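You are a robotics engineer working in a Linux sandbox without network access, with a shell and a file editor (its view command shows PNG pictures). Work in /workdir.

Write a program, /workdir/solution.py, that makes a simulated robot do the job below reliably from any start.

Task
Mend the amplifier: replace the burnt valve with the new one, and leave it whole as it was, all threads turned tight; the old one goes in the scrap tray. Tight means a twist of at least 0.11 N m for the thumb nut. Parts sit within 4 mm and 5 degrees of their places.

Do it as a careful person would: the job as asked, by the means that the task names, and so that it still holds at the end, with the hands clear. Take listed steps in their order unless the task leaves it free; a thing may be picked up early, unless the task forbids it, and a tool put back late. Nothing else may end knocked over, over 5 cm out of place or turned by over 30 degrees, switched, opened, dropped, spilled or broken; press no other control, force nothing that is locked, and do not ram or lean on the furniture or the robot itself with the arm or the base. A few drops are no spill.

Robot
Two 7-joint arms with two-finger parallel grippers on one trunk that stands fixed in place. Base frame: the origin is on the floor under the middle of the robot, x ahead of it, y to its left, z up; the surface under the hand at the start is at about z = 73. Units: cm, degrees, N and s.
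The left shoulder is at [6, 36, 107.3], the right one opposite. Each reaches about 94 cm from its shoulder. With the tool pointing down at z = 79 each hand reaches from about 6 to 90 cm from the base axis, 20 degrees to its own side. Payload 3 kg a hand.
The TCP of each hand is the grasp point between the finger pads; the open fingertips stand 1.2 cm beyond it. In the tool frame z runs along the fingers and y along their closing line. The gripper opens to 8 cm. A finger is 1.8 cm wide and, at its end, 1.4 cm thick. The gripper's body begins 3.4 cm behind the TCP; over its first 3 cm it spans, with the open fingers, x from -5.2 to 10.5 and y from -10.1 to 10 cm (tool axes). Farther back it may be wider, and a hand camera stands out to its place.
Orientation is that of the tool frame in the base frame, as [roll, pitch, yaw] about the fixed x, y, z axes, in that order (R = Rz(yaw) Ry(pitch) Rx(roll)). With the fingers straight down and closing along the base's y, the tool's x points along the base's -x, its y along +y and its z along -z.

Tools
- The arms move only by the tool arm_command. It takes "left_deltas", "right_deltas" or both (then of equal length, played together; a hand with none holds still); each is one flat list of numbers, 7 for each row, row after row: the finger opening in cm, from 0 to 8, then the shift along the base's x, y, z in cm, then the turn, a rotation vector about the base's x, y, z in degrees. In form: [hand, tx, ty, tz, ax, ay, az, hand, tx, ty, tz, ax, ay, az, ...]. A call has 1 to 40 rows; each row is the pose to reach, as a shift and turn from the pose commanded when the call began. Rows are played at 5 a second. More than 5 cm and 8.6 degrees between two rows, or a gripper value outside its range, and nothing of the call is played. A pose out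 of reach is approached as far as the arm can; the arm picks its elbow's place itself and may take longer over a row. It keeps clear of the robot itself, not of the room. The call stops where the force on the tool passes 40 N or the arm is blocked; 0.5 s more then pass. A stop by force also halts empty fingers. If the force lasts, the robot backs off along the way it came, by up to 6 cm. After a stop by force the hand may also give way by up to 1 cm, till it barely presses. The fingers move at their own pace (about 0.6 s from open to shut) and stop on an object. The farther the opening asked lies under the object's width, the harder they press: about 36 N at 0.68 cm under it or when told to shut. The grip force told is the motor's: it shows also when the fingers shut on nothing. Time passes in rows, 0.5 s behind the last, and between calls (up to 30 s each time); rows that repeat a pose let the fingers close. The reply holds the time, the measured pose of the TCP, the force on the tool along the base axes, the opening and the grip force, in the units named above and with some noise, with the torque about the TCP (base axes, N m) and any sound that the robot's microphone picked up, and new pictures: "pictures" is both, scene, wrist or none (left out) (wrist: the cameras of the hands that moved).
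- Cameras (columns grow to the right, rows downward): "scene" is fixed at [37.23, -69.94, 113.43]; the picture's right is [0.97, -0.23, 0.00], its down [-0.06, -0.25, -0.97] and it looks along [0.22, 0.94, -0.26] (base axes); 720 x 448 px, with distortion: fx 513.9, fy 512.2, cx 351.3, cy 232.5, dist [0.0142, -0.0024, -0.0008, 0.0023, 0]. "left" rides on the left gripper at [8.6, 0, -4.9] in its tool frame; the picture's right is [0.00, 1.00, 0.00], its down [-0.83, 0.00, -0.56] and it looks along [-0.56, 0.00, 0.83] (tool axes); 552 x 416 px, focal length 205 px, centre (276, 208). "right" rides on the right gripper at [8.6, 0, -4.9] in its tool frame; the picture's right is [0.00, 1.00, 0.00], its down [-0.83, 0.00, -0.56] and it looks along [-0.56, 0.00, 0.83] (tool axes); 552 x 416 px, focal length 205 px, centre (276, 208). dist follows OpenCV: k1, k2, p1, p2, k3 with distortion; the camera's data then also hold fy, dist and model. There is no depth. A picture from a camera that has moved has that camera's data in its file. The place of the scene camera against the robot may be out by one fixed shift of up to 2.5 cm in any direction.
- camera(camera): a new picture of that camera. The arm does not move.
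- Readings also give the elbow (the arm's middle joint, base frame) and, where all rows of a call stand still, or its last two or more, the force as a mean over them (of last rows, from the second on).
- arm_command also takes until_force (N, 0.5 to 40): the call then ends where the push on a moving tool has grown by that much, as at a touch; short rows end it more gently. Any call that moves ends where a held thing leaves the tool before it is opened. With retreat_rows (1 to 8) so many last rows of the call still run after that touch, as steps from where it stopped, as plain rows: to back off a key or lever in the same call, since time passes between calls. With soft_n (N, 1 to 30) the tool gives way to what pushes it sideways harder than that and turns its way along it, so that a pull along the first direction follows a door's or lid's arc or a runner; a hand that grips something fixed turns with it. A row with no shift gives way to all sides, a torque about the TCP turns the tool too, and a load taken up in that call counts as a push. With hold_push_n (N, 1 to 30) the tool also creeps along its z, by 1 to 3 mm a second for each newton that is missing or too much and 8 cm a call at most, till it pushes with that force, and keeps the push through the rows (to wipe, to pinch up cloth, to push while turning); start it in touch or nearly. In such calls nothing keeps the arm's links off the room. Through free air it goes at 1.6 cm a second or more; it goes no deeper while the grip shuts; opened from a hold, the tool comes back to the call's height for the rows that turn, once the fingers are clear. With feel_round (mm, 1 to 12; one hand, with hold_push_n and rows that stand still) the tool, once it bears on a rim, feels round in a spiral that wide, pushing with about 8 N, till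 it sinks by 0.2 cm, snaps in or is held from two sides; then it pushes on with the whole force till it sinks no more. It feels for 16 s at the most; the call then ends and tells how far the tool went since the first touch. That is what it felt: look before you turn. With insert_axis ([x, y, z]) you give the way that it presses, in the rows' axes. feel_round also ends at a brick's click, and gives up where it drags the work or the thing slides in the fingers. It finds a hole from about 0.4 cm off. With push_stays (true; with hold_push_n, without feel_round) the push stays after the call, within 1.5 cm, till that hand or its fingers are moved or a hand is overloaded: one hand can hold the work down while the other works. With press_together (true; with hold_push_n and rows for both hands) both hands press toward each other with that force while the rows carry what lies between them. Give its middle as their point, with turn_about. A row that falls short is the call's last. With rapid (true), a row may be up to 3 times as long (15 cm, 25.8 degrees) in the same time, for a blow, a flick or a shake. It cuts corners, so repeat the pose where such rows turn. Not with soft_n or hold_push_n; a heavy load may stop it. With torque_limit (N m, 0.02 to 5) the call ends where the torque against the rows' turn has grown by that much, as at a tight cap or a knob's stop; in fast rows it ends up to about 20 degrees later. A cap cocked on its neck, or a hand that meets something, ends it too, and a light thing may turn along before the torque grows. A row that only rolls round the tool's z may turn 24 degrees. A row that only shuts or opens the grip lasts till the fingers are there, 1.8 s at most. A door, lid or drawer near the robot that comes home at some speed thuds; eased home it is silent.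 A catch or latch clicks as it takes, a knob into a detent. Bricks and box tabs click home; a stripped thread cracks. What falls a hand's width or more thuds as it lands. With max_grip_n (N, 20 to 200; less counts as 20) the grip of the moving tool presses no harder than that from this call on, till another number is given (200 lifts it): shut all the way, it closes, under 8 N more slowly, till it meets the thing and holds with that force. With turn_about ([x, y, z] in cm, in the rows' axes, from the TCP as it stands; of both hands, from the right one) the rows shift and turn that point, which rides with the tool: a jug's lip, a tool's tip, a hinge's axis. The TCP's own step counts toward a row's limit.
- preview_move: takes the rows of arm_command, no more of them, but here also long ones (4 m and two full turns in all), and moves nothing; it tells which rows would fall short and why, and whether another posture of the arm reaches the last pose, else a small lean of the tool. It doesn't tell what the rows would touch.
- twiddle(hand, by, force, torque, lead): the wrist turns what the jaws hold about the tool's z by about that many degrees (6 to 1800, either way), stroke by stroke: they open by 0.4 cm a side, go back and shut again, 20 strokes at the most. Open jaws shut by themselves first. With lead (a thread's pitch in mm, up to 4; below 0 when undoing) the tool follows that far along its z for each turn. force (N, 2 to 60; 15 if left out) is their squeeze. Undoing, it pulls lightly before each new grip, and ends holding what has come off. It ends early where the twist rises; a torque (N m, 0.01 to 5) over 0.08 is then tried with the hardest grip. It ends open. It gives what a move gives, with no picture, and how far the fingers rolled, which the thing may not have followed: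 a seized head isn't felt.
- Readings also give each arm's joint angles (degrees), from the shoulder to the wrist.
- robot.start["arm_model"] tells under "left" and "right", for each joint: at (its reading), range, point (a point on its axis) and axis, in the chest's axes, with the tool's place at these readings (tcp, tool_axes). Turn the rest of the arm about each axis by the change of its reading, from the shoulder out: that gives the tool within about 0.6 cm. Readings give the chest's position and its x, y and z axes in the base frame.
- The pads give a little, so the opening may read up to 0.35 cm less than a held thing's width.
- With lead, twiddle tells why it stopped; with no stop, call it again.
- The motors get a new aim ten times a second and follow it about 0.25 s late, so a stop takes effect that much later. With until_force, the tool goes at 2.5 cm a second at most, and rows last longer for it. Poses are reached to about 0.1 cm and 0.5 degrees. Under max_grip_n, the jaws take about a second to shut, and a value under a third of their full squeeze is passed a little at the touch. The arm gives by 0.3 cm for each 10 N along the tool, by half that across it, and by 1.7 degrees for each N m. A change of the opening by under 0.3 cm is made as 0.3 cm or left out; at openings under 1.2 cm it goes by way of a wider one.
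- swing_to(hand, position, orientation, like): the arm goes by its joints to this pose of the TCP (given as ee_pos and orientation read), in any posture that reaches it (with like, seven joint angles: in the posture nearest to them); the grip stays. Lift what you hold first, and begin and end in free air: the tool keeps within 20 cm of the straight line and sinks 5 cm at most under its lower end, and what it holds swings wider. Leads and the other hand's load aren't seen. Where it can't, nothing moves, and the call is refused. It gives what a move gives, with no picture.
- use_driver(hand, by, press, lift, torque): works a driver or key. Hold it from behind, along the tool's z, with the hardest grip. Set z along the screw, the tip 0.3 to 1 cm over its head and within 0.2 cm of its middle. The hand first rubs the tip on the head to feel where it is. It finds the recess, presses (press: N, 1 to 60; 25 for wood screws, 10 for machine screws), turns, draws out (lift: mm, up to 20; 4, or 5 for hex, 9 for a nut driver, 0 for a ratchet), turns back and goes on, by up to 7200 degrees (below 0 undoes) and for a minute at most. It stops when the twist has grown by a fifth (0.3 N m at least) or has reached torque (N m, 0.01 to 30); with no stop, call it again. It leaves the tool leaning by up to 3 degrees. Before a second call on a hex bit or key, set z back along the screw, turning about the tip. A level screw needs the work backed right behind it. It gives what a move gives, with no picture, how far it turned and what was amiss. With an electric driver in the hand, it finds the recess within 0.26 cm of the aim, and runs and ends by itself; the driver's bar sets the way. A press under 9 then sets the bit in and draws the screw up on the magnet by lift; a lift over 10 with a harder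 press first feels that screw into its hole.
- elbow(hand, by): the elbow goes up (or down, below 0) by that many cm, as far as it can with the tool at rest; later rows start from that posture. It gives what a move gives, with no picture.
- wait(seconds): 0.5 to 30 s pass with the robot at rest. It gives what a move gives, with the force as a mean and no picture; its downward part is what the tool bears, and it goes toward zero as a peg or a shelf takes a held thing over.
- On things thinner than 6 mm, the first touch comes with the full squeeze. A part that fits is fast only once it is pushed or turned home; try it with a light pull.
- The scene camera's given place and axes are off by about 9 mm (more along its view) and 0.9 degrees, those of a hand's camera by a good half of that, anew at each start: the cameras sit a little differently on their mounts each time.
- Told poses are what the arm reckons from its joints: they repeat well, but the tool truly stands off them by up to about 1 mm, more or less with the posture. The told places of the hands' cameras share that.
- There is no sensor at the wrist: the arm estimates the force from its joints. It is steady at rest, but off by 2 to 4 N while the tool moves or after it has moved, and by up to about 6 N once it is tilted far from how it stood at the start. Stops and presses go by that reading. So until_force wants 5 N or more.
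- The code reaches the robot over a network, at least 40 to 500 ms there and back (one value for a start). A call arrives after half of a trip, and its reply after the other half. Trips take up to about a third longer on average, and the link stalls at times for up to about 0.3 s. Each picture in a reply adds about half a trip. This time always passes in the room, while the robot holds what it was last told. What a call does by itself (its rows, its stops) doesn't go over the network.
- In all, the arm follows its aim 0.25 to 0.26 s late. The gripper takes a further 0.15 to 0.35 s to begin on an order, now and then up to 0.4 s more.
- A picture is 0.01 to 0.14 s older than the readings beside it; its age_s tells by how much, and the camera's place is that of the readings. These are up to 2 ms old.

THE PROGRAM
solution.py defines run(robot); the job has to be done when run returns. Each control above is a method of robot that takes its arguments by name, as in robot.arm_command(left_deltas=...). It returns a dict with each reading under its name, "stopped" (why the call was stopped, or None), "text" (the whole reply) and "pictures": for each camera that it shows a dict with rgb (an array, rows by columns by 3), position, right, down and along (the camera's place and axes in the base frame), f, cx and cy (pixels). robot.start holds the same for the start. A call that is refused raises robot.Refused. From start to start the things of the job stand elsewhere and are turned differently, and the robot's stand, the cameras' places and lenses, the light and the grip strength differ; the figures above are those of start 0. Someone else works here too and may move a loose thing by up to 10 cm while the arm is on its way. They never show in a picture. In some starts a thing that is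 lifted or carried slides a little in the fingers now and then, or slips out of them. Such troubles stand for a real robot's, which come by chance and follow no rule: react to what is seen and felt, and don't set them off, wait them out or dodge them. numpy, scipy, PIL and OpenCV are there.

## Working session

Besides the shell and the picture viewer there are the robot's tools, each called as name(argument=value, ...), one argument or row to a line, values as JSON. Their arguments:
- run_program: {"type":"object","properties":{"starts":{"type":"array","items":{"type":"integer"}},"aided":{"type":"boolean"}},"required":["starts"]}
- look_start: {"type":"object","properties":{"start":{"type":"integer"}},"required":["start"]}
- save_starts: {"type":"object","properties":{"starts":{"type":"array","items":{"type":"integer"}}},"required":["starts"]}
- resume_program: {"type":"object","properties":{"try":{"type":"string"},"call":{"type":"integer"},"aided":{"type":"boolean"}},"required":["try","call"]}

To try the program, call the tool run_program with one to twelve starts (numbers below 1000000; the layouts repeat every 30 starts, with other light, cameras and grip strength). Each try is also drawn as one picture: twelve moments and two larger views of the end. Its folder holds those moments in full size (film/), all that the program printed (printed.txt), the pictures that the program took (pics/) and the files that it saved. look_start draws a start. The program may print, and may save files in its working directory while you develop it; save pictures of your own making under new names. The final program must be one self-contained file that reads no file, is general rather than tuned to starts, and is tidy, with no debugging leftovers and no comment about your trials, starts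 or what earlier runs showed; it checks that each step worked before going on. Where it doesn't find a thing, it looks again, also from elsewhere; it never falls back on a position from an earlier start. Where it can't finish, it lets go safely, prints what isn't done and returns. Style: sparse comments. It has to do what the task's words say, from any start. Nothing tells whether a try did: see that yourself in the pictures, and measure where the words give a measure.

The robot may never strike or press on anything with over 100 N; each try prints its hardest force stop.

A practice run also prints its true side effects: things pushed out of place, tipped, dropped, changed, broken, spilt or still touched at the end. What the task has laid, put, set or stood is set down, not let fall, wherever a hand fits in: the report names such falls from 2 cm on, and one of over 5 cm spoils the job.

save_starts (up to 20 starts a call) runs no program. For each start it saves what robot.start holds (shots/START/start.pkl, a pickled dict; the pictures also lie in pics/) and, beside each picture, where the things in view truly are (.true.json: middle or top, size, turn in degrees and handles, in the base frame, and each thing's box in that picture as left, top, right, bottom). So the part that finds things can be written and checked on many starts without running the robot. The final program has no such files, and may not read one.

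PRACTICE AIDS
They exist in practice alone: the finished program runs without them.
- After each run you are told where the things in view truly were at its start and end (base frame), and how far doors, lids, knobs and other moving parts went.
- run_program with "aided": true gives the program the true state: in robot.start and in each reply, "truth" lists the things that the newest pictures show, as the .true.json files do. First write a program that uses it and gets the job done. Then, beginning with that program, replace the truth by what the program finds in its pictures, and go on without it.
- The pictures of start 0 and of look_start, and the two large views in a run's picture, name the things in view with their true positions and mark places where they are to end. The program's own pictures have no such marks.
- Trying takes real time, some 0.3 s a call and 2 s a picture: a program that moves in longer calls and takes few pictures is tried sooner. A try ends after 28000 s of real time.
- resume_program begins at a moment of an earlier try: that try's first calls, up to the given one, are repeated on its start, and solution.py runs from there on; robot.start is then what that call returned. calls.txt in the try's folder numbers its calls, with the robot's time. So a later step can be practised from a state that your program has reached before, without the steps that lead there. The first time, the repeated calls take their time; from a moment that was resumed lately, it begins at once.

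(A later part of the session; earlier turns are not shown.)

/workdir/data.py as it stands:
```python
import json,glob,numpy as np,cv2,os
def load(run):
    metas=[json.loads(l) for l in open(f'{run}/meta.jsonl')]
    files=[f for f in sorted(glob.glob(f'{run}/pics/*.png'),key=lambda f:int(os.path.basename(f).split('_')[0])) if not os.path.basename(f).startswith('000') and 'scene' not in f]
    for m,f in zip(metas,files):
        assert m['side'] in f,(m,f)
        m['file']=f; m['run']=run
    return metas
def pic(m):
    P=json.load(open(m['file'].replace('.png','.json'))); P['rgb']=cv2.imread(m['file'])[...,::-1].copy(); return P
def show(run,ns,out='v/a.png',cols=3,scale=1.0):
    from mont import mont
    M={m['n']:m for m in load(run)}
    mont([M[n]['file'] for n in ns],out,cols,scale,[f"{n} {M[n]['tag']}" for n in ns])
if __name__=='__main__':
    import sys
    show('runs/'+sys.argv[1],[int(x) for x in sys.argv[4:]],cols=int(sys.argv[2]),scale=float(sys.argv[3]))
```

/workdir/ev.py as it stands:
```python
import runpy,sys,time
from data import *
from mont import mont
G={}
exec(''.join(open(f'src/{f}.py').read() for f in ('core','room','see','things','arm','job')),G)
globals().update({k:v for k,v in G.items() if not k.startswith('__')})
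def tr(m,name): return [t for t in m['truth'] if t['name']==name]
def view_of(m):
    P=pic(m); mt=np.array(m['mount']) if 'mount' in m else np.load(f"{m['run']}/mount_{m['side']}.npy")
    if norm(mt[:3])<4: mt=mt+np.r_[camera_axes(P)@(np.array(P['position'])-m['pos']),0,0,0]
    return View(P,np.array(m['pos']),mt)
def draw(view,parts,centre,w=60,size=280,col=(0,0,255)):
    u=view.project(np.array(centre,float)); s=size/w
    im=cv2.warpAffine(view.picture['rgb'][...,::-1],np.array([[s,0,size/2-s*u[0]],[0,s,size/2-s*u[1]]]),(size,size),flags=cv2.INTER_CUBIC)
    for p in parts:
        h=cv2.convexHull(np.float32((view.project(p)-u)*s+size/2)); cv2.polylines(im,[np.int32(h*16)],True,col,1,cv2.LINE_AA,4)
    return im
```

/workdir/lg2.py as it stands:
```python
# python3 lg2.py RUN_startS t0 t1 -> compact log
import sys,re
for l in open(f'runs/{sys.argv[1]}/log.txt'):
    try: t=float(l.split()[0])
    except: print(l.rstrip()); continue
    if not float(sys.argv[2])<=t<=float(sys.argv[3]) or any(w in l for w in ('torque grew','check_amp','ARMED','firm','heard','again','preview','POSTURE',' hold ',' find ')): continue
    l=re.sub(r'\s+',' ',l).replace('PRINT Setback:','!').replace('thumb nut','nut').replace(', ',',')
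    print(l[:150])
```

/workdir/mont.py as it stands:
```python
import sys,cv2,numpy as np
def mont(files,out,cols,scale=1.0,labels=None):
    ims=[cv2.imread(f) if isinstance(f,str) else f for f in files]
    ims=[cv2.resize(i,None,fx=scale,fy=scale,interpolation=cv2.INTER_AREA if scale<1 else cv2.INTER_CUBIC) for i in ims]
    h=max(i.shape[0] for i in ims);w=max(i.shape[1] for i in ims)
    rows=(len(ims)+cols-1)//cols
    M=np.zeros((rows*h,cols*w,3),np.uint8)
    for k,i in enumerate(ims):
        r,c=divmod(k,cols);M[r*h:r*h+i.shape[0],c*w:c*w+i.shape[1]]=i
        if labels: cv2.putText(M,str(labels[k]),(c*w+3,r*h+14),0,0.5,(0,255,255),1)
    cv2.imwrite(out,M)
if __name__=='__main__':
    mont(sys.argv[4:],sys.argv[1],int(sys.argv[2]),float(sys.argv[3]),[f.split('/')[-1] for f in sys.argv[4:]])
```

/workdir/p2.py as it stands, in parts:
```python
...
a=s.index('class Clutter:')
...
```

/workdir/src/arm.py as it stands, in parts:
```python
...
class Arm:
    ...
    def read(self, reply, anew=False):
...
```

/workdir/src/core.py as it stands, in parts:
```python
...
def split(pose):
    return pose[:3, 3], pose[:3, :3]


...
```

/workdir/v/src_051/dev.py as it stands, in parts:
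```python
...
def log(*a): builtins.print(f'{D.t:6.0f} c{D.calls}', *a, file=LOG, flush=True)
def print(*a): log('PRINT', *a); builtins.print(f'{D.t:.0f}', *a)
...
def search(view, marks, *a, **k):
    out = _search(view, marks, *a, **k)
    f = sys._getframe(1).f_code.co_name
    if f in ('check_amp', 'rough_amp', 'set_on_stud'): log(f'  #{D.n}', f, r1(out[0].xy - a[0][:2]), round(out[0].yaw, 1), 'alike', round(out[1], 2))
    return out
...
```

run_program(
  starts=[55,56,57,59,60,61,83,90],
  aided=true,
)

```text
start 55: the program ran to its end; ended at 2072 s after 909 calls; force stops 2, the hardest at 40 N; side effects: none; picture: runs/052_start55/film.png
truly, at the start (base frame, cm): valve cage middle [58.6, 4.0, 85.5], turned -90.0 degrees; valve middle [60.1, -12.7, 74.5], turned -153.0 degrees; thumb nut middle [55.8, 12.8, 89.5], turned -90.0 degrees; thumb nut middle [61.4, 12.8, 89.5], turned -90.0 degrees; thumb nut middle [55.8, -4.8, 89.5], turned -90.0 degrees; thumb nut middle [61.4, -4.8, 89.5], turned -90.0 degrees; burnt valve middle [58.6, -0.6, 83.3], turned -90.0 degrees; scrap top [68.3, -19.0, 73.4], turned -90.0 degrees; valve holder middle [55.3, -17.5, 73.9], turned -90.0 degrees; covered pickup middle [56.8, -32.3, 74.2], turned -94.0 degrees
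truly, at the end (base frame, cm): valve cage middle [62.1, 37.6, 79.3], turned 0.0 degrees; valve middle [58.6, 5.2, 83.3], turned -90.0 degrees; valve middle [57.7, -12.7, 75.6], turned -172.0 degrees; thumb nut middle [46.4, 24.9, 73.6], turned -79.0 degrees; thumb nut middle [61.1, 26.6, 73.6], turned -83.0 degrees; thumb nut middle [42.0, -18.5, 73.6], turned -96.0 degrees; thumb nut middle [47.6, -18.4, 73.6], turned -75.0 degrees; burnt valve middle [68.8, -18.8, 75.0], turned -5.0 degrees; scrap top [70.0, -18.8, 73.4], turned -101.0 degrees; open-coil pickup middle [56.8, -39.5, 74.2], turned -87.0 degrees; covered pickup middle [56.8, -32.3, 74.2], turned -94.0 degrees; guitar body middle [65.7, -68.0, 77.0], turned -90.0 degrees; guitar bridge middle [70.8, -39.5, 73.6], turned -86.0 degrees
truly, parts that move: brown parts box right side turns from 90 (shut) to 0 (open) degrees: 0 at the start, 0 to 0 on the way, 0 at the end; brown parts box right back ear turns from 90 (shut) to 0 (open) degrees: 0 at the start, 0 to 0 on the way, 0 at the end; brown parts box right front ear turns from 90 (shut) to 0 (open) degrees: -0 at the start, -0 to -0 on the way, -0 at the end; brown parts box right lid wing turns from 90 (shut) to 0 (open) degrees: 0 at the start, 0 to 0 on the way, 0 at the end
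395 Setback: the thumb nut slipped out of the fingers
558 Setback: the valve cage slipped out of the fingers
725 Setback: the burnt valve slipped out of the fingers
767 Setback: the burnt valve is no longer where it was seen
808 Setback: the burnt valve is no longer where it was seen
881 Setback: the burnt valve lay where no hand could grasp it
924 Setback: the burnt valve is no longer where it was seen
1084 Setback: the new valve slipped out of the fingers
1137 Setback: the new valve slipped out of the fingers
1188 Setback: the new valve slipped out of the fingers
1239 Setback: the new valve slipped out of the fingers
1294 Setback: the new valve slipped out of the fingers
1348 Setback: the new valve slipped out of the fingers
1396 Setback: the new valve slipped out of the fingers
1448 Setback: the new valve slipped out of the fingers
1503 Setback: the new valve slipped out of the fingers
1553 Setback: the new valve slipped out of the fingers
1605 Setback: the new valve slipped out of the fingers
1656 Setback: the new valve slipped out of the fingers
1705 Setback: the new valve slipped out of the fingers
1754 Setback: the new valve slipped out of the fingers
1806 Setback: the new valve slipped out of the fingers
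1856 Setback: the new valve slipped out of the fingers
1912 Setback: the new valve slipped out of the fingers
1951 Setback: the new valve is no longer where it was seen
1988 Setback: the new valve is no longer where it was seen
2055 Setback: the new valve lay where no hand could grasp it
2055 FAILED plug the new valve in

start 56: the program ran to its end; ended at 2291 s after 1159 calls; force stops 0; side effects: none; picture: runs/052_start56/film.png
truly, at the start (base frame, cm): valve cage middle [63.6, 9.0, 85.5], turned -90.0 degrees; valve middle [63.6, 10.2, 83.3], turned -90.0 degrees; valve middle [49.3, 2.9, 74.6], turned 108.0 degrees; thumb nut middle [60.8, 17.8, 89.5], turned -90.0 degrees; thumb nut middle [66.4, 17.8, 89.5], turned -90.0 degrees; thumb nut middle [60.8, 0.2, 89.5], turned -90.0 degrees; thumb nut middle [66.4, 0.2, 89.5], turned -90.0 degrees; burnt valve middle [63.6, 4.4, 83.3], turned -90.0 degrees; scrap top [73.3, -14.0, 73.4], turned -90.0 degrees; valve amp middle [66.2, 9.0, 81.4], turned -90.0 degrees; covered pickup middle [61.8, -27.3, 74.2], turned -94.0 degrees; open-coil pickup middle [61.8, -34.5, 74.2], turned -87.0 degrees
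truly, at the end (base frame, cm): valve damper middle [33.0, 36.3, 73.7], turned -26.0 degrees; valve cage middle [64.5, 39.5, 79.3], turned 0.0 degrees; valve middle [63.6, 10.2, 83.3], turned -90.0 degrees; valve middle [63.6, 4.4, 83.3], turned -172.0 degrees; thumb nut middle [66.2, 31.4, 73.6], turned -82.0 degrees; thumb nut middle [52.6, 31.4, 73.6], turned -84.0 degrees; thumb nut middle [47.0, -13.4, 73.6], turned -78.0 degrees; thumb nut middle [52.6, -13.5, 73.6], turned -79.0 degrees; burnt valve middle [73.0, -14.1, 74.9], turned 4.0 degrees; scrap top [73.2, -14.0, 73.4], turned -90.0 degrees; open-coil pickup middle [61.8, -34.5, 74.2], turned -87.0 degrees; covered pickup middle [61.8, -27.3, 74.2], turned -94.0 degrees; guitar body middle [70.7, -63.0, 77.0], turned -90.0 degrees
truly, parts that move: brown parts box right front ear turns from 90 (shut) to 0 (open) degrees: -0 at the start, -0 to -0 on the way, -0 at the end; brown parts box right side turns from 90 (shut) to 0 (open) degrees: 0 at the start, 0 to 0 on the way, 0 at the end; brown parts box right back ear turns from 90 (shut) to 0 (open) degrees: 0 at the start, 0 to 0 on the way, 0 at the end; brown parts box right lid wing turns from 90 (shut) to 0 (open) degrees: 0 at the start, 0 to 0 on the way, 0 at the end
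456 Setback: the thumb nut slipped out of the fingers
529 Setback: the valve damper slipped out of the fingers
582 Setback: the burnt valve slipped out of the fingers
618 Setback: the burnt valve is no longer where it was seen
761 Setback: the new valve slipped out of the fingers
890 Setback: the valve damper slipped out of the fingers
961 Setback: the valve damper is not to be found
1034 Setback: the valve damper is not to be found
1106 Setback: the valve damper is not to be found
1180 Setback: the valve damper is not to be found
1252 Setback: the valve damper is not to be found
1324 Setback: the valve damper is not to be found
1396 Setback: the valve damper is not to be found
1468 Setback: the valve damper is not to be found
1540 Setback: the valve damper is not to be found
1615 Setback: the valve damper is not to be found
1688 Setback: the valve damper is not to be found
1763 Setback: the valve damper is not to be found
1836 Setback: the valve damper is not to be found
1909 Setback: the valve damper is not to be found
1983 Setback: the valve damper is not to be found
2058 Setback: the valve damper is not to be found
2131 Setback: the valve damper is not to be found
2204 Setback: the valve damper is not to be found
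2277 Setback: the valve damper is not to be found
2277 FAILED put the damper back

start 57: the program ran to its end; ended at 3027 s after 1629 calls; force stops 0; side effects: va burnt was dropped, not set down; picture: runs/052_start57/film.png
truly, at the start (base frame, cm): valve cage middle [58.6, -1.0, 85.5], turned -90.0 degrees; valve middle [58.6, 0.2, 83.3], turned -90.0 degrees; valve middle [46.1, -22.4, 74.5], turned 168.0 degrees; thumb nut middle [55.8, 7.8, 89.5], turned -90.0 degrees; thumb nut middle [61.4, 7.8, 89.5], turned -90.0 degrees; thumb nut middle [55.8, -9.8, 89.5], turned -90.0 degrees; thumb nut middle [61.4, -9.8, 89.5], turned -90.0 degrees; burnt valve middle [58.6, -5.6, 83.3], turned -90.0 degrees; scrap top [65.6, -23.0, 73.4], turned -107.0 degrees; valve holder middle [55.3, -22.5, 73.9], turned -90.0 degrees
truly, at the end (base frame, cm): valve damper middle [42.9, 31.2, 73.7], turned -90.0 degrees; valve middle [58.6, 0.2, 83.3], turned -90.0 degrees; valve middle [58.6, -5.6, 83.3], turned -170.0 degrees; thumb nut middle [42.0, -19.0, 73.6], turned -75.0 degrees; thumb nut middle [50.7, -29.5, 73.6], turned -80.0 degrees; burnt valve middle [66.4, -24.1, 75.0], turned -170.0 degrees; scrap top [65.6, -23.0, 73.4], turned -107.0 degrees; open-coil pickup middle [56.8, -44.5, 74.2], turned -87.0 degrees; covered pickup middle [56.8, -37.3, 74.2], turned -94.0 degrees; valve holder middle [55.2, -22.6, 73.9], turned -91.0 degrees; guitar bridge middle [70.8, -44.5, 73.6], turned -86.0 degrees; tailpiece middle [71.3, -38.0, 73.7], turned -93.0 degrees
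truly, parts that move: brown parts box right back ear turns from 90 (shut) to 0 (open) degrees: 0 at the start, 0 to 0 on the way, 0 at the end; brown parts box right lid wing turns from 90 (shut) to 0 (open) degrees: 0 at the start, 0 to 0 on the way, 0 at the end; brown parts box right side turns from 90 (shut) to 0 (open) degrees: 0 at the start, 0 to 0 on the way, 0 at the end; brown parts box right front ear turns from 90 (shut) to 0 (open) degrees: -0 at the start, -0 to -0 on the way, -0 at the end
639 Setback: the burnt valve slipped out of the fingers
738 Setback: the new valve slipped out of the fingers
913 Setback: the valve damper slipped out of the fingers
950 Setback: the valve damper lay where no hand could grasp it
1093 Setback: the valve damper did not find its seat
1204 Setback: the valve damper did not find its seat
1315 Setback: the valve damper did not find its seat
1432 Setback: the valve damper did not find its seat
1541 Setback: the valve damper did not find its seat
1651 Setback: the valve damper did not find its seat
1760 Setback: the valve damper did not find its seat
1872 Setback: the valve damper did not find its seat
1982 Setback: the valve damper did not find its seat
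2092 Setback: the valve damper did not find its seat
2209 Setback: the valve damper did not find its seat
2319 Setback: the valve damper did not find its seat
2431 Setback: the valve damper did not find its seat
2541 Setback: the valve damper did not find its seat
2650 Setback: the valve damper did not find its seat
2761 Setback: the valve damper did not find its seat
2872 Setback: the valve damper did not find its seat
2987 Setback: the valve damper did not find its seat
2987 FAILED put the damper back

start 59: the program ran to its end; ended at 2070 s after 1137 calls; force stops 13, the hardest at 50 N; side effects: none; picture: runs/052_start59/film.png
truly, at the start (base frame, cm): valve cage middle [63.6, 14.0, 85.5], turned -90.0 degrees; valve middle [63.6, 15.2, 83.3], turned -90.0 degrees; valve middle [53.9, -14.7, 74.6], turned 1.0 degrees; thumb nut middle [60.8, 22.8, 89.5], turned -90.0 degrees; thumb nut middle [66.4, 22.8, 89.5], turned -90.0 degrees; thumb nut middle [60.8, 5.2, 89.5], turned -90.0 degrees; thumb nut middle [66.4, 5.2, 89.5], turned -90.0 degrees; burnt valve middle [63.6, 9.4, 83.3], turned -90.0 degrees; scrap top [73.3, -9.0, 73.4], turned -90.0 degrees; valve holder middle [60.3, -7.5, 73.9], turned -90.0 degrees; covered pickup middle [61.8, -22.3, 74.2], turned -94.0 degrees; scrap tray middle [73.3, -9.0, 74.6], turned -90.0 degrees
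truly, at the end (base frame, cm): valve damper middle [55.4, 25.0, 76.7], turned 0.0 degrees; valve cage middle [62.6, 43.0, 79.3], turned -90.0 degrees; valve middle [63.7, 15.2, 83.3], turned -90.0 degrees; valve middle [63.7, 9.4, 83.3], turned -173.0 degrees; thumb nut middle [47.0, 36.4, 73.6], turned -75.0 degrees; thumb nut middle [52.6, 36.4, 73.6], turned -78.0 degrees; thumb nut middle [47.0, -8.4, 73.6], turned -83.0 degrees; thumb nut middle [52.6, -8.4, 73.6], turned -91.0 degrees; burnt valve middle [73.8, -8.8, 74.9], turned 179.0 degrees; scrap top [73.3, -9.0, 73.4], turned -90.0 degrees; saddle box middle [57.1, 60.0, 73.8], turned -94.0 degrees; open-coil pickup middle [61.8, -29.5, 74.2], turned -87.0 degrees; guitar body middle [70.7, -58.0, 77.0], turned -90.0 degrees; pick tin middle [57.3, 69.5, 73.8], turned -85.0 degrees; covered pickup middle [61.8, -22.3, 74.2], turned -94.0 degrees
truly, parts that move: brown parts box right side turns from 90 (shut) to 0 (open) degrees: 0 at the start, 0 to 0 on the way, 0 at the end; brown parts box right back ear turns from 90 (shut) to 0 (open) degrees: 0 at the start, 0 to 0 on the way, 0 at the end; brown parts box right lid wing turns from 90 (shut) to 0 (open) degrees: 0 at the start, 0 to 0 on the way, 0 at the end
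520 Setback: the valve damper slipped out of the fingers
599 Setback: the burnt valve slipped out of the fingers
663 Setback: the burnt valve is no longer where it was seen
795 Setback: the new valve slipped out of the fingers
846 Setback: the left hand did not get where it was sent
864 Setback: the left hand did not get where it was sent
883 Setback: the left hand did not get where it was sent
902 Setback: the left hand did not get where it was sent
922 Setback: the left hand did not get where it was sent
987 Setback: the left hand did not get where it was sent
1020 Setback: the left hand did not get where it was sent
1093 Setback: the left hand did not get where it was sent
1181 Setback: the left hand did not get where it was sent
1261 Setback: the valve damper is no longer where it was seen
1340 Setback: the valve damper is no longer where it was seen
1418 Setback: the left hand did not get where it was sent
1497 Setback: the valve damper is no longer where it was seen
1576 Setback: the valve damper is no longer where it was seen
1653 Setback: the left hand did not get where it was sent
1726 Setback: the valve damper is no longer where it was seen
1806 Setback: the valve damper is no longer where it was seen
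1879 Setback: the left hand did not get where it was sent
1958 Setback: the valve damper is no longer where it was seen
2051 Setback: the valve damper is no longer where it was seen
2051 FAILED put the damper back

start 60: the program ran to its end; ended at 848 s after 408 calls; force stops 0; side effects: va burnt was dropped, not set down; picture: runs/052_start60/film.png
truly, at the start (base frame, cm): valve cage middle [58.6, 9.0, 85.5], turned -90.0 degrees; valve middle [45.6, -5.2, 74.5], turned 46.0 degrees; thumb nut middle [55.8, 17.8, 89.5], turned -90.0 degrees; thumb nut middle [61.4, 17.8, 89.5], turned -90.0 degrees; thumb nut middle [55.8, 0.2, 89.5], turned -90.0 degrees; thumb nut middle [61.4, 0.2, 89.5], turned -90.0 degrees; burnt valve middle [58.6, 4.4, 83.3], turned -90.0 degrees; scrap top [68.3, -14.0, 73.4], turned -90.0 degrees; valve amp middle [61.1, 9.0, 81.4], turned -90.0 degrees; covered pickup middle [56.8, -27.3, 74.2], turned -94.0 degrees; scrap tray middle [68.3, -14.0, 74.6], turned -90.0 degrees; tailpiece middle [71.3, -28.0, 73.7], turned -93.0 degrees; valve holder middle [55.3, -12.5, 73.9], turned -90.0 degrees; jack box middle [59.7, 54.8, 73.9], turned -87.0 degrees; open-coil pickup middle [56.8, -34.5, 74.2], turned -87.0 degrees; guitar bridge middle [70.8, -34.5, 73.6], turned -86.0 degrees
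truly, at the end (base frame, cm): valve damper middle [58.6, 7.3, 87.3], turned -90.0 degrees; valve cage middle [57.7, 37.9, 79.3], turned -90.0 degrees; valve middle [58.6, 10.2, 83.3], turned -90.0 degrees; valve middle [58.6, 4.4, 83.3], turned 154.0 degrees; thumb nut middle [46.4, 25.4, 73.6], turned -77.0 degrees; thumb nut middle [48.3, 31.1, 73.8], turned -87.0 degrees; thumb nut middle [41.9, -13.4, 73.6], turned -99.0 degrees; thumb nut middle [47.6, -13.4, 73.6], turned -97.0 degrees; burnt valve middle [66.8, -15.5, 74.9], turned -161.0 degrees; scrap top [68.3, -14.0, 73.4], turned -90.0 degrees; open-coil pickup middle [56.8, -34.5, 74.2], turned -87.0 degrees; jack box middle [59.7, 54.8, 73.9], turned -87.0 degrees; covered pickup middle [56.8, -27.3, 74.2], turned -94.0 degrees; guitar body middle [65.7, -63.0, 77.0], turned -90.0 degrees; guitar bridge middle [70.8, -34.5, 73.6], turned -86.0 degrees
truly, parts that move: brown parts box right side turns from 90 (shut) to 0 (open) degrees: 0 at the start, 0 to 0 on the way, 0 at the end; brown parts box right back ear turns from 90 (shut) to 0 (open) degrees: 0 at the start, 0 to 0 on the way, 0 at the end; brown parts box right lid wing turns from 90 (shut) to 0 (open) degrees: 0 at the start, 0 to 0 on the way, 0 at the end; brown parts box right front ear turns from 90 (shut) to 0 (open) degrees: -0 at the start, -0 to -0 on the way, -0 at the end
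576 Setback: the burnt valve slipped out of the fingers
651 Setback: the new valve slipped out of the fingers
765 Setback: the valve damper slipped out of the fingers

start 61: the program ran to its end; ended at 913 s after 434 calls; force stops 0; side effects: none; picture: runs/052_start61/film.png
truly, at the start (base frame, cm): valve cage middle [63.6, 19.0, 85.5], turned -90.0 degrees; valve middle [63.6, 20.2, 83.3], turned -90.0 degrees; valve middle [47.7, -4.8, 74.6], turned 177.0 degrees; thumb nut middle [60.8, 27.8, 89.5], turned -90.0 degrees; thumb nut middle [66.4, 27.8, 89.5], turned -90.0 degrees; thumb nut middle [60.8, 10.2, 89.5], turned -90.0 degrees; thumb nut middle [66.4, 10.2, 89.5], turned -90.0 degrees; burnt valve middle [63.6, 14.4, 83.3], turned -90.0 degrees; scrap top [73.3, -4.0, 73.4], turned -90.0 degrees; valve holder middle [60.3, -2.5, 73.9], turned -90.0 degrees
truly, at the end (base frame, cm): valve damper middle [63.5, 17.3, 87.3], turned 90.0 degrees; valve cage middle [62.6, 48.1, 79.3], turned -90.0 degrees; valve middle [63.6, 20.2, 83.3], turned -90.0 degrees; valve middle [63.6, 14.4, 83.3], turned 135.0 degrees; thumb nut middle [46.9, 41.4, 73.6], turned -85.0 degrees; thumb nut middle [52.6, 41.4, 73.6], turned -90.0 degrees; thumb nut middle [47.5, 2.6, 73.6], turned -136.0 degrees; thumb nut middle [52.6, 1.2, 73.6], turned -87.0 degrees; burnt valve middle [73.3, -4.0, 75.0], turned -178.0 degrees; scrap top [73.3, -4.0, 73.4], turned -90.0 degrees; saddle box middle [57.1, 65.0, 73.8], turned -94.0 degrees; guitar body middle [70.7, -53.0, 77.0], turned -90.0 degrees; open-coil pickup middle [61.8, -24.5, 74.2], turned -87.0 degrees
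truly, parts that move: brown parts box right side turns from 90 (shut) to 0 (open) degrees: 0 at the start, 0 to 0 on the way, 0 at the end; brown parts box right back ear turns from 90 (shut) to 0 (open) degrees: 0 at the start, 0 to 0 on the way, 0 at the end; brown parts box right front ear turns from 90 (shut) to 0 (open) degrees: -0 at the start, -0 to -0 on the way, -0 at the end
564 Setback: the burnt valve slipped out of the fingers
700 Setback: the new valve slipped out of the fingers
820 Setback: the valve damper slipped out of the fingers

start 83: the program ran to its end; ended at 2631 s after 1605 calls; force stops 0; side effects: va burnt was dropped, not set down; picture: runs/052_start83/film.png
truly, at the start (base frame, cm): valve cage middle [63.6, -1.0, 85.5], turned -90.0 degrees; valve middle [63.6, 0.2, 83.3], turned -90.0 degrees; valve middle [51.2, 9.5, 74.6], turned 114.0 degrees; thumb nut middle [60.8, 7.8, 89.5], turned -90.0 degrees; thumb nut middle [66.4, 7.8, 89.5], turned -90.0 degrees; thumb nut middle [60.8, -9.8, 89.5], turned -90.0 degrees; thumb nut middle [66.4, -9.8, 89.5], turned -90.0 degrees; burnt valve middle [63.6, -5.6, 83.3], turned -90.0 degrees; scrap top [73.3, -24.0, 73.4], turned -90.0 degrees; valve amp middle [66.2, -1.0, 81.4], turned -90.0 degrees; leaflet middle [90.1, 3.8, 86.3], turned -86.0 degrees; valve holder middle [60.3, -22.5, 73.9], turned -90.0 degrees
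truly, at the end (base frame, cm): 
truly, parts that move: brown parts box right side turns from 90 (shut) to 0 (open) degrees: 0 at the start, 0 to 0 on the way, 0 at the end; brown parts box right back ear turns from 90 (shut) to 0 (open) degrees: 0 at the start, 0 to 0 on the way, 0 at the end; brown parts box right front ear turns from 90 (shut) to 0 (open) degrees: -0 at the start, -0 to -0 on the way, -0 at the end; brown parts box right lid wing turns from 90 (shut) to 0 (open) degrees: 0 at the start, 0 to 0 on the way, 0 at the end
526 Setback: the valve damper slipped out of the fingers
600 Setback: the burnt valve slipped out of the fingers
685 Setback: the new valve slipped out of the fingers
803 Setback: the valve damper slipped out of the fingers
920 Setback: the valve damper did not find its seat
1017 Setback: the valve damper did not find its seat
1112 Setback: the valve damper did not find its seat
1207 Setback: the valve damper did not find its seat
1304 Setback: the valve damper did not find its seat
1400 Setback: the valve damper did not find its seat
1497 Setback: the valve damper did not find its seat
1594 Setback: the valve damper did not find its seat
1689 Setback: the valve damper did not find its seat
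1722 Setback: the valve damper is no longer where it was seen
1807 Setback: the valve damper did not find its seat
1907 Setback: the valve damper did not find its seat
2007 Setback: the valve damper did not find its seat
2108 Setback: the valve damper did not find its seat
2205 Setback: the valve damper did not find its seat
2303 Setback: the valve damper did not find its seat
2400 Setback: the valve damper did not find its seat
2498 Setback: the valve damper did not find its seat
2596 Setback: the valve damper did not find its seat
2596 FAILED put the damper back

start 90: the program ran to its end; ended at 2024 s after 969 calls; force stops 0; side effects: va burnt was dropped, not set down; picture: runs/052_start90/film.png
truly, at the start (base frame, cm): valve cage middle [58.6, 9.0, 85.5], turned -90.0 degrees; valve middle [58.6, 10.2, 83.3], turned -90.0 degrees; valve middle [45.6, -5.2, 74.5], turned 46.0 degrees; thumb nut middle [55.8, 17.8, 89.5], turned -90.0 degrees; thumb nut middle [61.4, 17.8, 89.5], turned -90.0 degrees; thumb nut middle [55.8, 0.2, 89.5], turned -90.0 degrees; thumb nut middle [61.4, 0.2, 89.5], turned -90.0 degrees; burnt valve middle [58.6, 4.4, 83.3], turned -90.0 degrees; scrap top [68.3, -14.0, 73.4], turned -90.0 degrees; covered pickup middle [56.8, -27.3, 74.2], turned -94.0 degrees; open-coil pickup middle [56.8, -34.5, 74.2], turned -87.0 degrees; valve holder middle [55.3, -12.5, 73.9], turned -90.0 degrees; valve amp middle [61.1, 9.0, 81.4], turned -90.0 degrees; scrap tray middle [68.3, -14.0, 74.6], turned -90.0 degrees; tailpiece middle [71.3, -28.0, 73.7], turned -93.0 degrees; guitar bridge middle [70.8, -34.5, 73.6], turned -86.0 degrees
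truly, at the end (base frame, cm): valve cage middle [59.1, 37.9, 79.3], turned -45.0 degrees; valve middle [58.6, 10.2, 83.3], turned -90.0 degrees; valve middle [45.6, -5.2, 74.5], turned 46.0 degrees; thumb nut middle [46.4, 25.4, 73.6], turned -78.0 degrees; thumb nut middle [47.5, 31.4, 73.6], turned -81.0 degrees; thumb nut middle [42.0, -13.5, 73.6], turned -82.0 degrees; thumb nut middle [47.6, -13.4, 73.6], turned -79.0 degrees; burnt valve middle [57.8, -19.5, 77.4], turned -52.0 degrees; scrap top [68.3, -14.0, 73.4], turned -90.0 degrees; saddle box middle [52.1, 55.0, 73.8], turned -94.0 degrees; open-coil pickup middle [56.8, -34.5, 74.2], turned -87.0 degrees; jack box middle [59.7, 54.8, 73.9], turned -87.0 degrees; pick tin middle [52.3, 64.5, 73.8], turned -85.0 degrees; covered pickup middle [56.8, -27.3, 74.2], turned -94.0 degrees; guitar body middle [65.7, -63.0, 77.0], turned -90.0 degrees; pin box middle [59.9, 64.2, 73.8], turned -96.0 degrees
truly, parts that move: brown parts box right side turns from 90 (shut) to 0 (open) degrees: 0 at the start, 0 to 0 on the way, 0 at the end; brown parts box right back ear turns from 90 (shut) to 0 (open) degrees: 0 at the start, 0 to 0 on the way, 0 at the end; brown parts box right lid wing turns from 90 (shut) to 0 (open) degrees: 0 at the start, 0 to 0 on the way, 0 at the end
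543 Setback: the valve damper slipped out of the fingers
624 Setback: the burnt valve slipped out of the fingers
697 Setback: the burnt valve is not to be found
769 Setback: the burnt valve is not to be found
840 Setback: the burnt valve is not to be found
911 Setback: the burnt valve is not to be found
984 Setback: the burnt valve is not to be found
1055 Setback: the burnt valve is not to be found
1129 Setback: the burnt valve is not to be found
1213 Setback: the burnt valve is not to be found
1287 Setback: the burnt valve is not to be found
1358 Setback: the burnt valve is not to be found
1428 Setback: the burnt valve is not to be found
1500 Setback: the burnt valve is not to be found
1570 Setback: the burnt valve is not to be found
1646 Setback: the burnt valve is not to be found
1728 Setback: the burnt valve is not to be found
1798 Setback: the burnt valve is not to be found
1874 Setback: the burnt valve is not to be found
1945 Setback: the burnt valve is not to be found
2015 Setback: the burnt valve is not to be found
2015 FAILED put the burnt valve in the scrap tray
```

```bash
cd /workdir
python3 lg2.py 052_start55 1040 1190 | cut -c1-140; grep -h "DROPPED" runs/052_start{56,57,59,83,90}/log.txt | cut -c1-100; grep " find \|grip" runs/052_start57/log.txt | tail -3 | cut -c1-170;  grep " find " runs/052_start83/log.txt | tail -1 | cut -c1-170; grep " find " runs/052_start59/log.txt | tail -1 | cut -c1-170; grep -h "grip right new valve" runs/0*_start25/log.txt | head -5
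```

```text
 1041 c411 STEP 9 new valve 
 1065 c424 #80 berth [41.6,-10.0] 45.0 
 1083 c432 grip right new valve 2.51 39.5 [59.95,-12.51,76.28] ([0.0,0.0,3.1],'z',[-0.0,0.0,-1.0],'turn',0) 
 1084 c433 stop right [59.99,-12.48,77.63] the held thing left the tool; the commanded pose is now the measured o 
 1084 c433 ! the new valve slipped out of the fingers 
 1114 c448 #85 berth [41.6,-10.0] 90.0 
 1136 c457 grip right new valve 2.53 39.7 [60.11,-12.76,76.25] ([0.0,0.0,3.1],'z',[-0.0,-0.0,-1.0],'turn',0) 
 1137 c458 stop right [60.09,-12.75,77.57] the held thing left the tool; the commanded pose is now the measured o 
 1137 c458 ! the new valve slipped out of the fingers 
 1168 c472 #90 berth [41.6,-10.0] 0.0 
 1186 c480 grip right new valve 2.46 40.2 [60.13,-11.62,76.32] ([1.0,0.0,3.1],'z',[0.0,-0.0,-1.0],'turn',0) 
 1188 c481 stop right [60.25,-11.58,76.95] the force on the tool passed its limit at 40 N (the readings are from 
 1188 c481 ! the new valve slipped out of the fingers 
   582 c233   DROPPED burnt valve [45.0, -13.8, 97.6] local [-18.6, -22.8, 97.6]
   761 c335   DROPPED new valve [45.9, -4.2, 75.0] local [-17.7, -13.2, 75.0]
   890 c401   DROPPED valve damper [53.1, 34.8, 92.4] local [-10.5, 25.8, 92.4]
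   639 c239   DROPPED burnt valve [61.4, -23.3, 97.2] local [2.7, -22.3, 97.2]
   738 c288   DROPPED new valve [38.1, -13.6, 92.2] local [-20.5, -12.5, 92.3]
   913 c382   DROPPED valve damper [56.7, 1.8, 92.4] local [-1.9, 2.8, 92.4]
   520 c202   DROPPED valve damper [55.2, 32.6, 92.4] local [-8.4, 18.6, 92.4]
   599 c250   DROPPED burnt valve [54.3, 4.8, 100.6] local [-9.3, -9.2, 100.6]
   795 c364   DROPPED new valve [63.6, 9.4, 91.1] local [-0.0, -4.7, 91.1]
   526 c207   DROPPED valve damper [54.2, 19.7, 92.3] local [-9.4, 20.8, 92.3]
   600 c243   DROPPED burnt valve [67.8, -22.7, 97.2] local [4.2, -21.7, 97.2]
   685 c292   DROPPED new valve [44.5, -16.1, 90.4] local [-19.1, -15.1, 90.4]
   803 c357   DROPPED valve damper [61.5, -1.8, 92.4] local [-2.2, -0.7, 92.4]
   543 c211   DROPPED valve damper [43.9, 46.3, 92.5] local [-14.6, 37.3, 92.5]
   624 c250   DROPPED burnt valve [61.4, -16.5, 97.2] local [2.8, -25.6, 97.2]
  2906 c1562   #152 find left DAMPER [42.83, 31.12, 74.5] yaw -89.6 share 1.00 | err [0.03, 0.02] z 73.7 yaw -90.0 tilt 180
  2921 c1571   grip left valve damper 3.94 32.1 [42.78, 31.12, 74.37] handy
  2987 c1615 PRINT Setback: the valve damper did not find its seat
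  2596 c1591 PRINT Setback: the valve damper did not find its seat
  2041 c1118   #350 find left DAMPER [56.02, 24.77, 74.5] yaw -3.0 share 0.53 | err [0.62, -0.23] z 76.7 yaw 0.0 tilt 38
   616 c262   grip right new valve 2.56 [60.07, -12.57, 76.21] ([0.0, 0.0, 3.1], 0.0)
   649 c284   grip right new valve 3.07 [39.51, -9.21, 74.52] handy
```

```bash
cd /workdir && cat > t52.py <<'E'
from ev import *
ims=[];labs=[]
for run,ns,c,w in (('052_start55',(79,81),(60,-12.7,74.5),200),('052_start57',(152,),(42.8,31.1,74),120),('052_start60',(),None,0),('052_start59',(350,),(55.4,25,76),160)):
    M={m['n']:m for m in load('runs/'+run)}
    for n in ns:
        ims.append(draw(view_of(M[n]),[],c,w=w,size=330)); labs.append(f'{run[9:]} {n}')
for run,name,sel in (('052_start60','valve damper',lambda t:t['centre'][2]<74 and t['tilt']<5),('052_start90','burnt valve',lambda t:77<t['centre'][2]<78),('052_start56','valve damper',lambda t:t['centre'][0]<34),('052_start57','valve damper',lambda t:80<t['centre'][2]<88 and t['tilt']>10)):
    C=[(m,t) for m in load('runs/'+run) for t in tr(m,name) if sel(t)]
    if not C: continue
    m,t=min(C,key=lambda c:norm(np.array(c[1]['centre'])-view_of(c[0]).origin) if c[0]['n']<140 else 99); print(run,m['n'],t['centre'],t['yaw'],t['tilt'])
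    ims.append(draw(view_of(m),[],t['centre'],w=180,size=330)); labs.append(f"{run[9:]} {m['n']}")
mont(ims,'v/a.png',4,1,labs)
E
python3 t52.py
```

```text
052_start60 59 [43.1, 45.5, 73.7] 0.0 0
052_start90 57 [57.8, -19.5, 77.4] -52.0 180
052_start56 104 [33.0, 36.3, 73.7] -26.0 0
```

View /workdir/v/a.png

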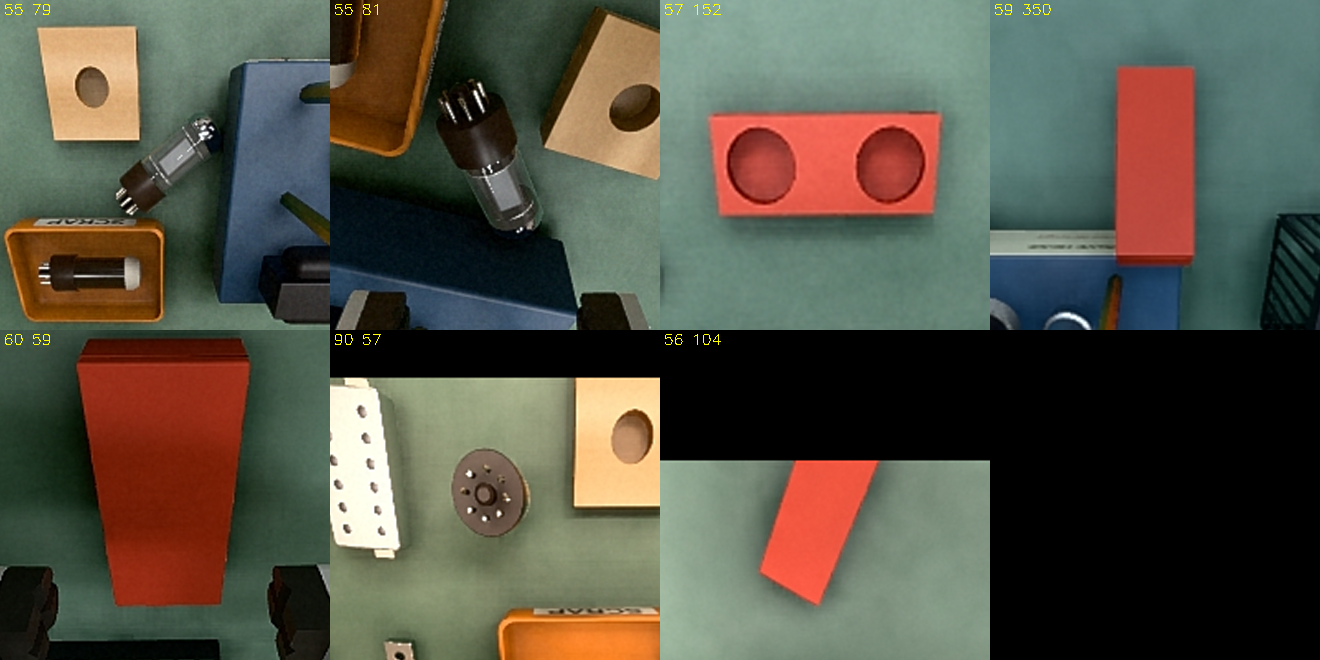

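```bash
cd /workdir && python3 - <<'E'
import glob,re,collections
C=collections.Counter(); n=0; S=collections.Counter(); rows=[]
for d in sorted(glob.glob('runs/0*_start*')):
    try: L=open(d+'/log.txt').read().splitlines()
    except: continue
    if not any('STEP 7' in l for l in L) or not any('STEP 0' in l for l in L): continue
    n+=1; ev=[]
    for i,l in enumerate(L):
        m=re.search(r'the (.*) slipped out',l)
        if m and not any('DROPPED' in x for x in L[max(0,i-2):i]):
            st=next((x for x in L[i-1:max(0,i-4):-1] if ' stop ' in x),''); p=re.search(r'\[[^\]]*\]',st)
            ev.append((m[1],p and [round(v) for v in eval(p[0])]))
    if 'start55' in d: ev=ev[:2]
    for e,_ in ev: C[e]+=1
    if ev: rows.append((d[5:],[(e.split()[-1][:3],p) for e,p in ev]))
print(n,len(rows),C)
for r in rows: print(r[0],*[f'{e}{p}'.replace(' ','') for e,p in r[1]])
E
```

```text
66 19 Counter({'thumb nut': 27, 'valve cage': 8, 'new valve': 2, 'valve damper': 2})
018_start19 nut[46,2,96] cag[59,-1,94]
023_start1 cag[63,39,104] nut[54,11,96]
023_start19 nut[41,-1,76] cag[59,-1,94]
028_start2 val[44,-8,77]
028_start4 cag[58,38,100]
028_start5 nut[43,23,76] nut[43,23,77] cag[58,38,104]
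028_start9 nut[45,18,96] cag[58,33,88] nut[43,18,85]
029_start22 cag[58,48,96] nut[41,19,89]
030_start25 nut[60,26,79]
040_start32 nut[56,0,93] nut[56,0,93] nut[56,0,93] nut[55,0,93] nut[56,0,93] nut[56,0,93] nut[56,0,93] nut[55,0,93]
040_start35 dam[44,41,77]
040_start39 nut[60,26,79]
045_start43 nut[43,-16,78]
045_start44 nut[60,32,86] nut[47,31,77] nut[48,32,79]
045_start46 val[42,-2,77]
045_start53 nut[65,-21,92] nut[65,21,83]
045_start54 nut[60,-19,79]
052_start55 nut[61,26,79] cag[59,4,94]
052_start56 nut[66,31,80] dam[48,48,79]
```

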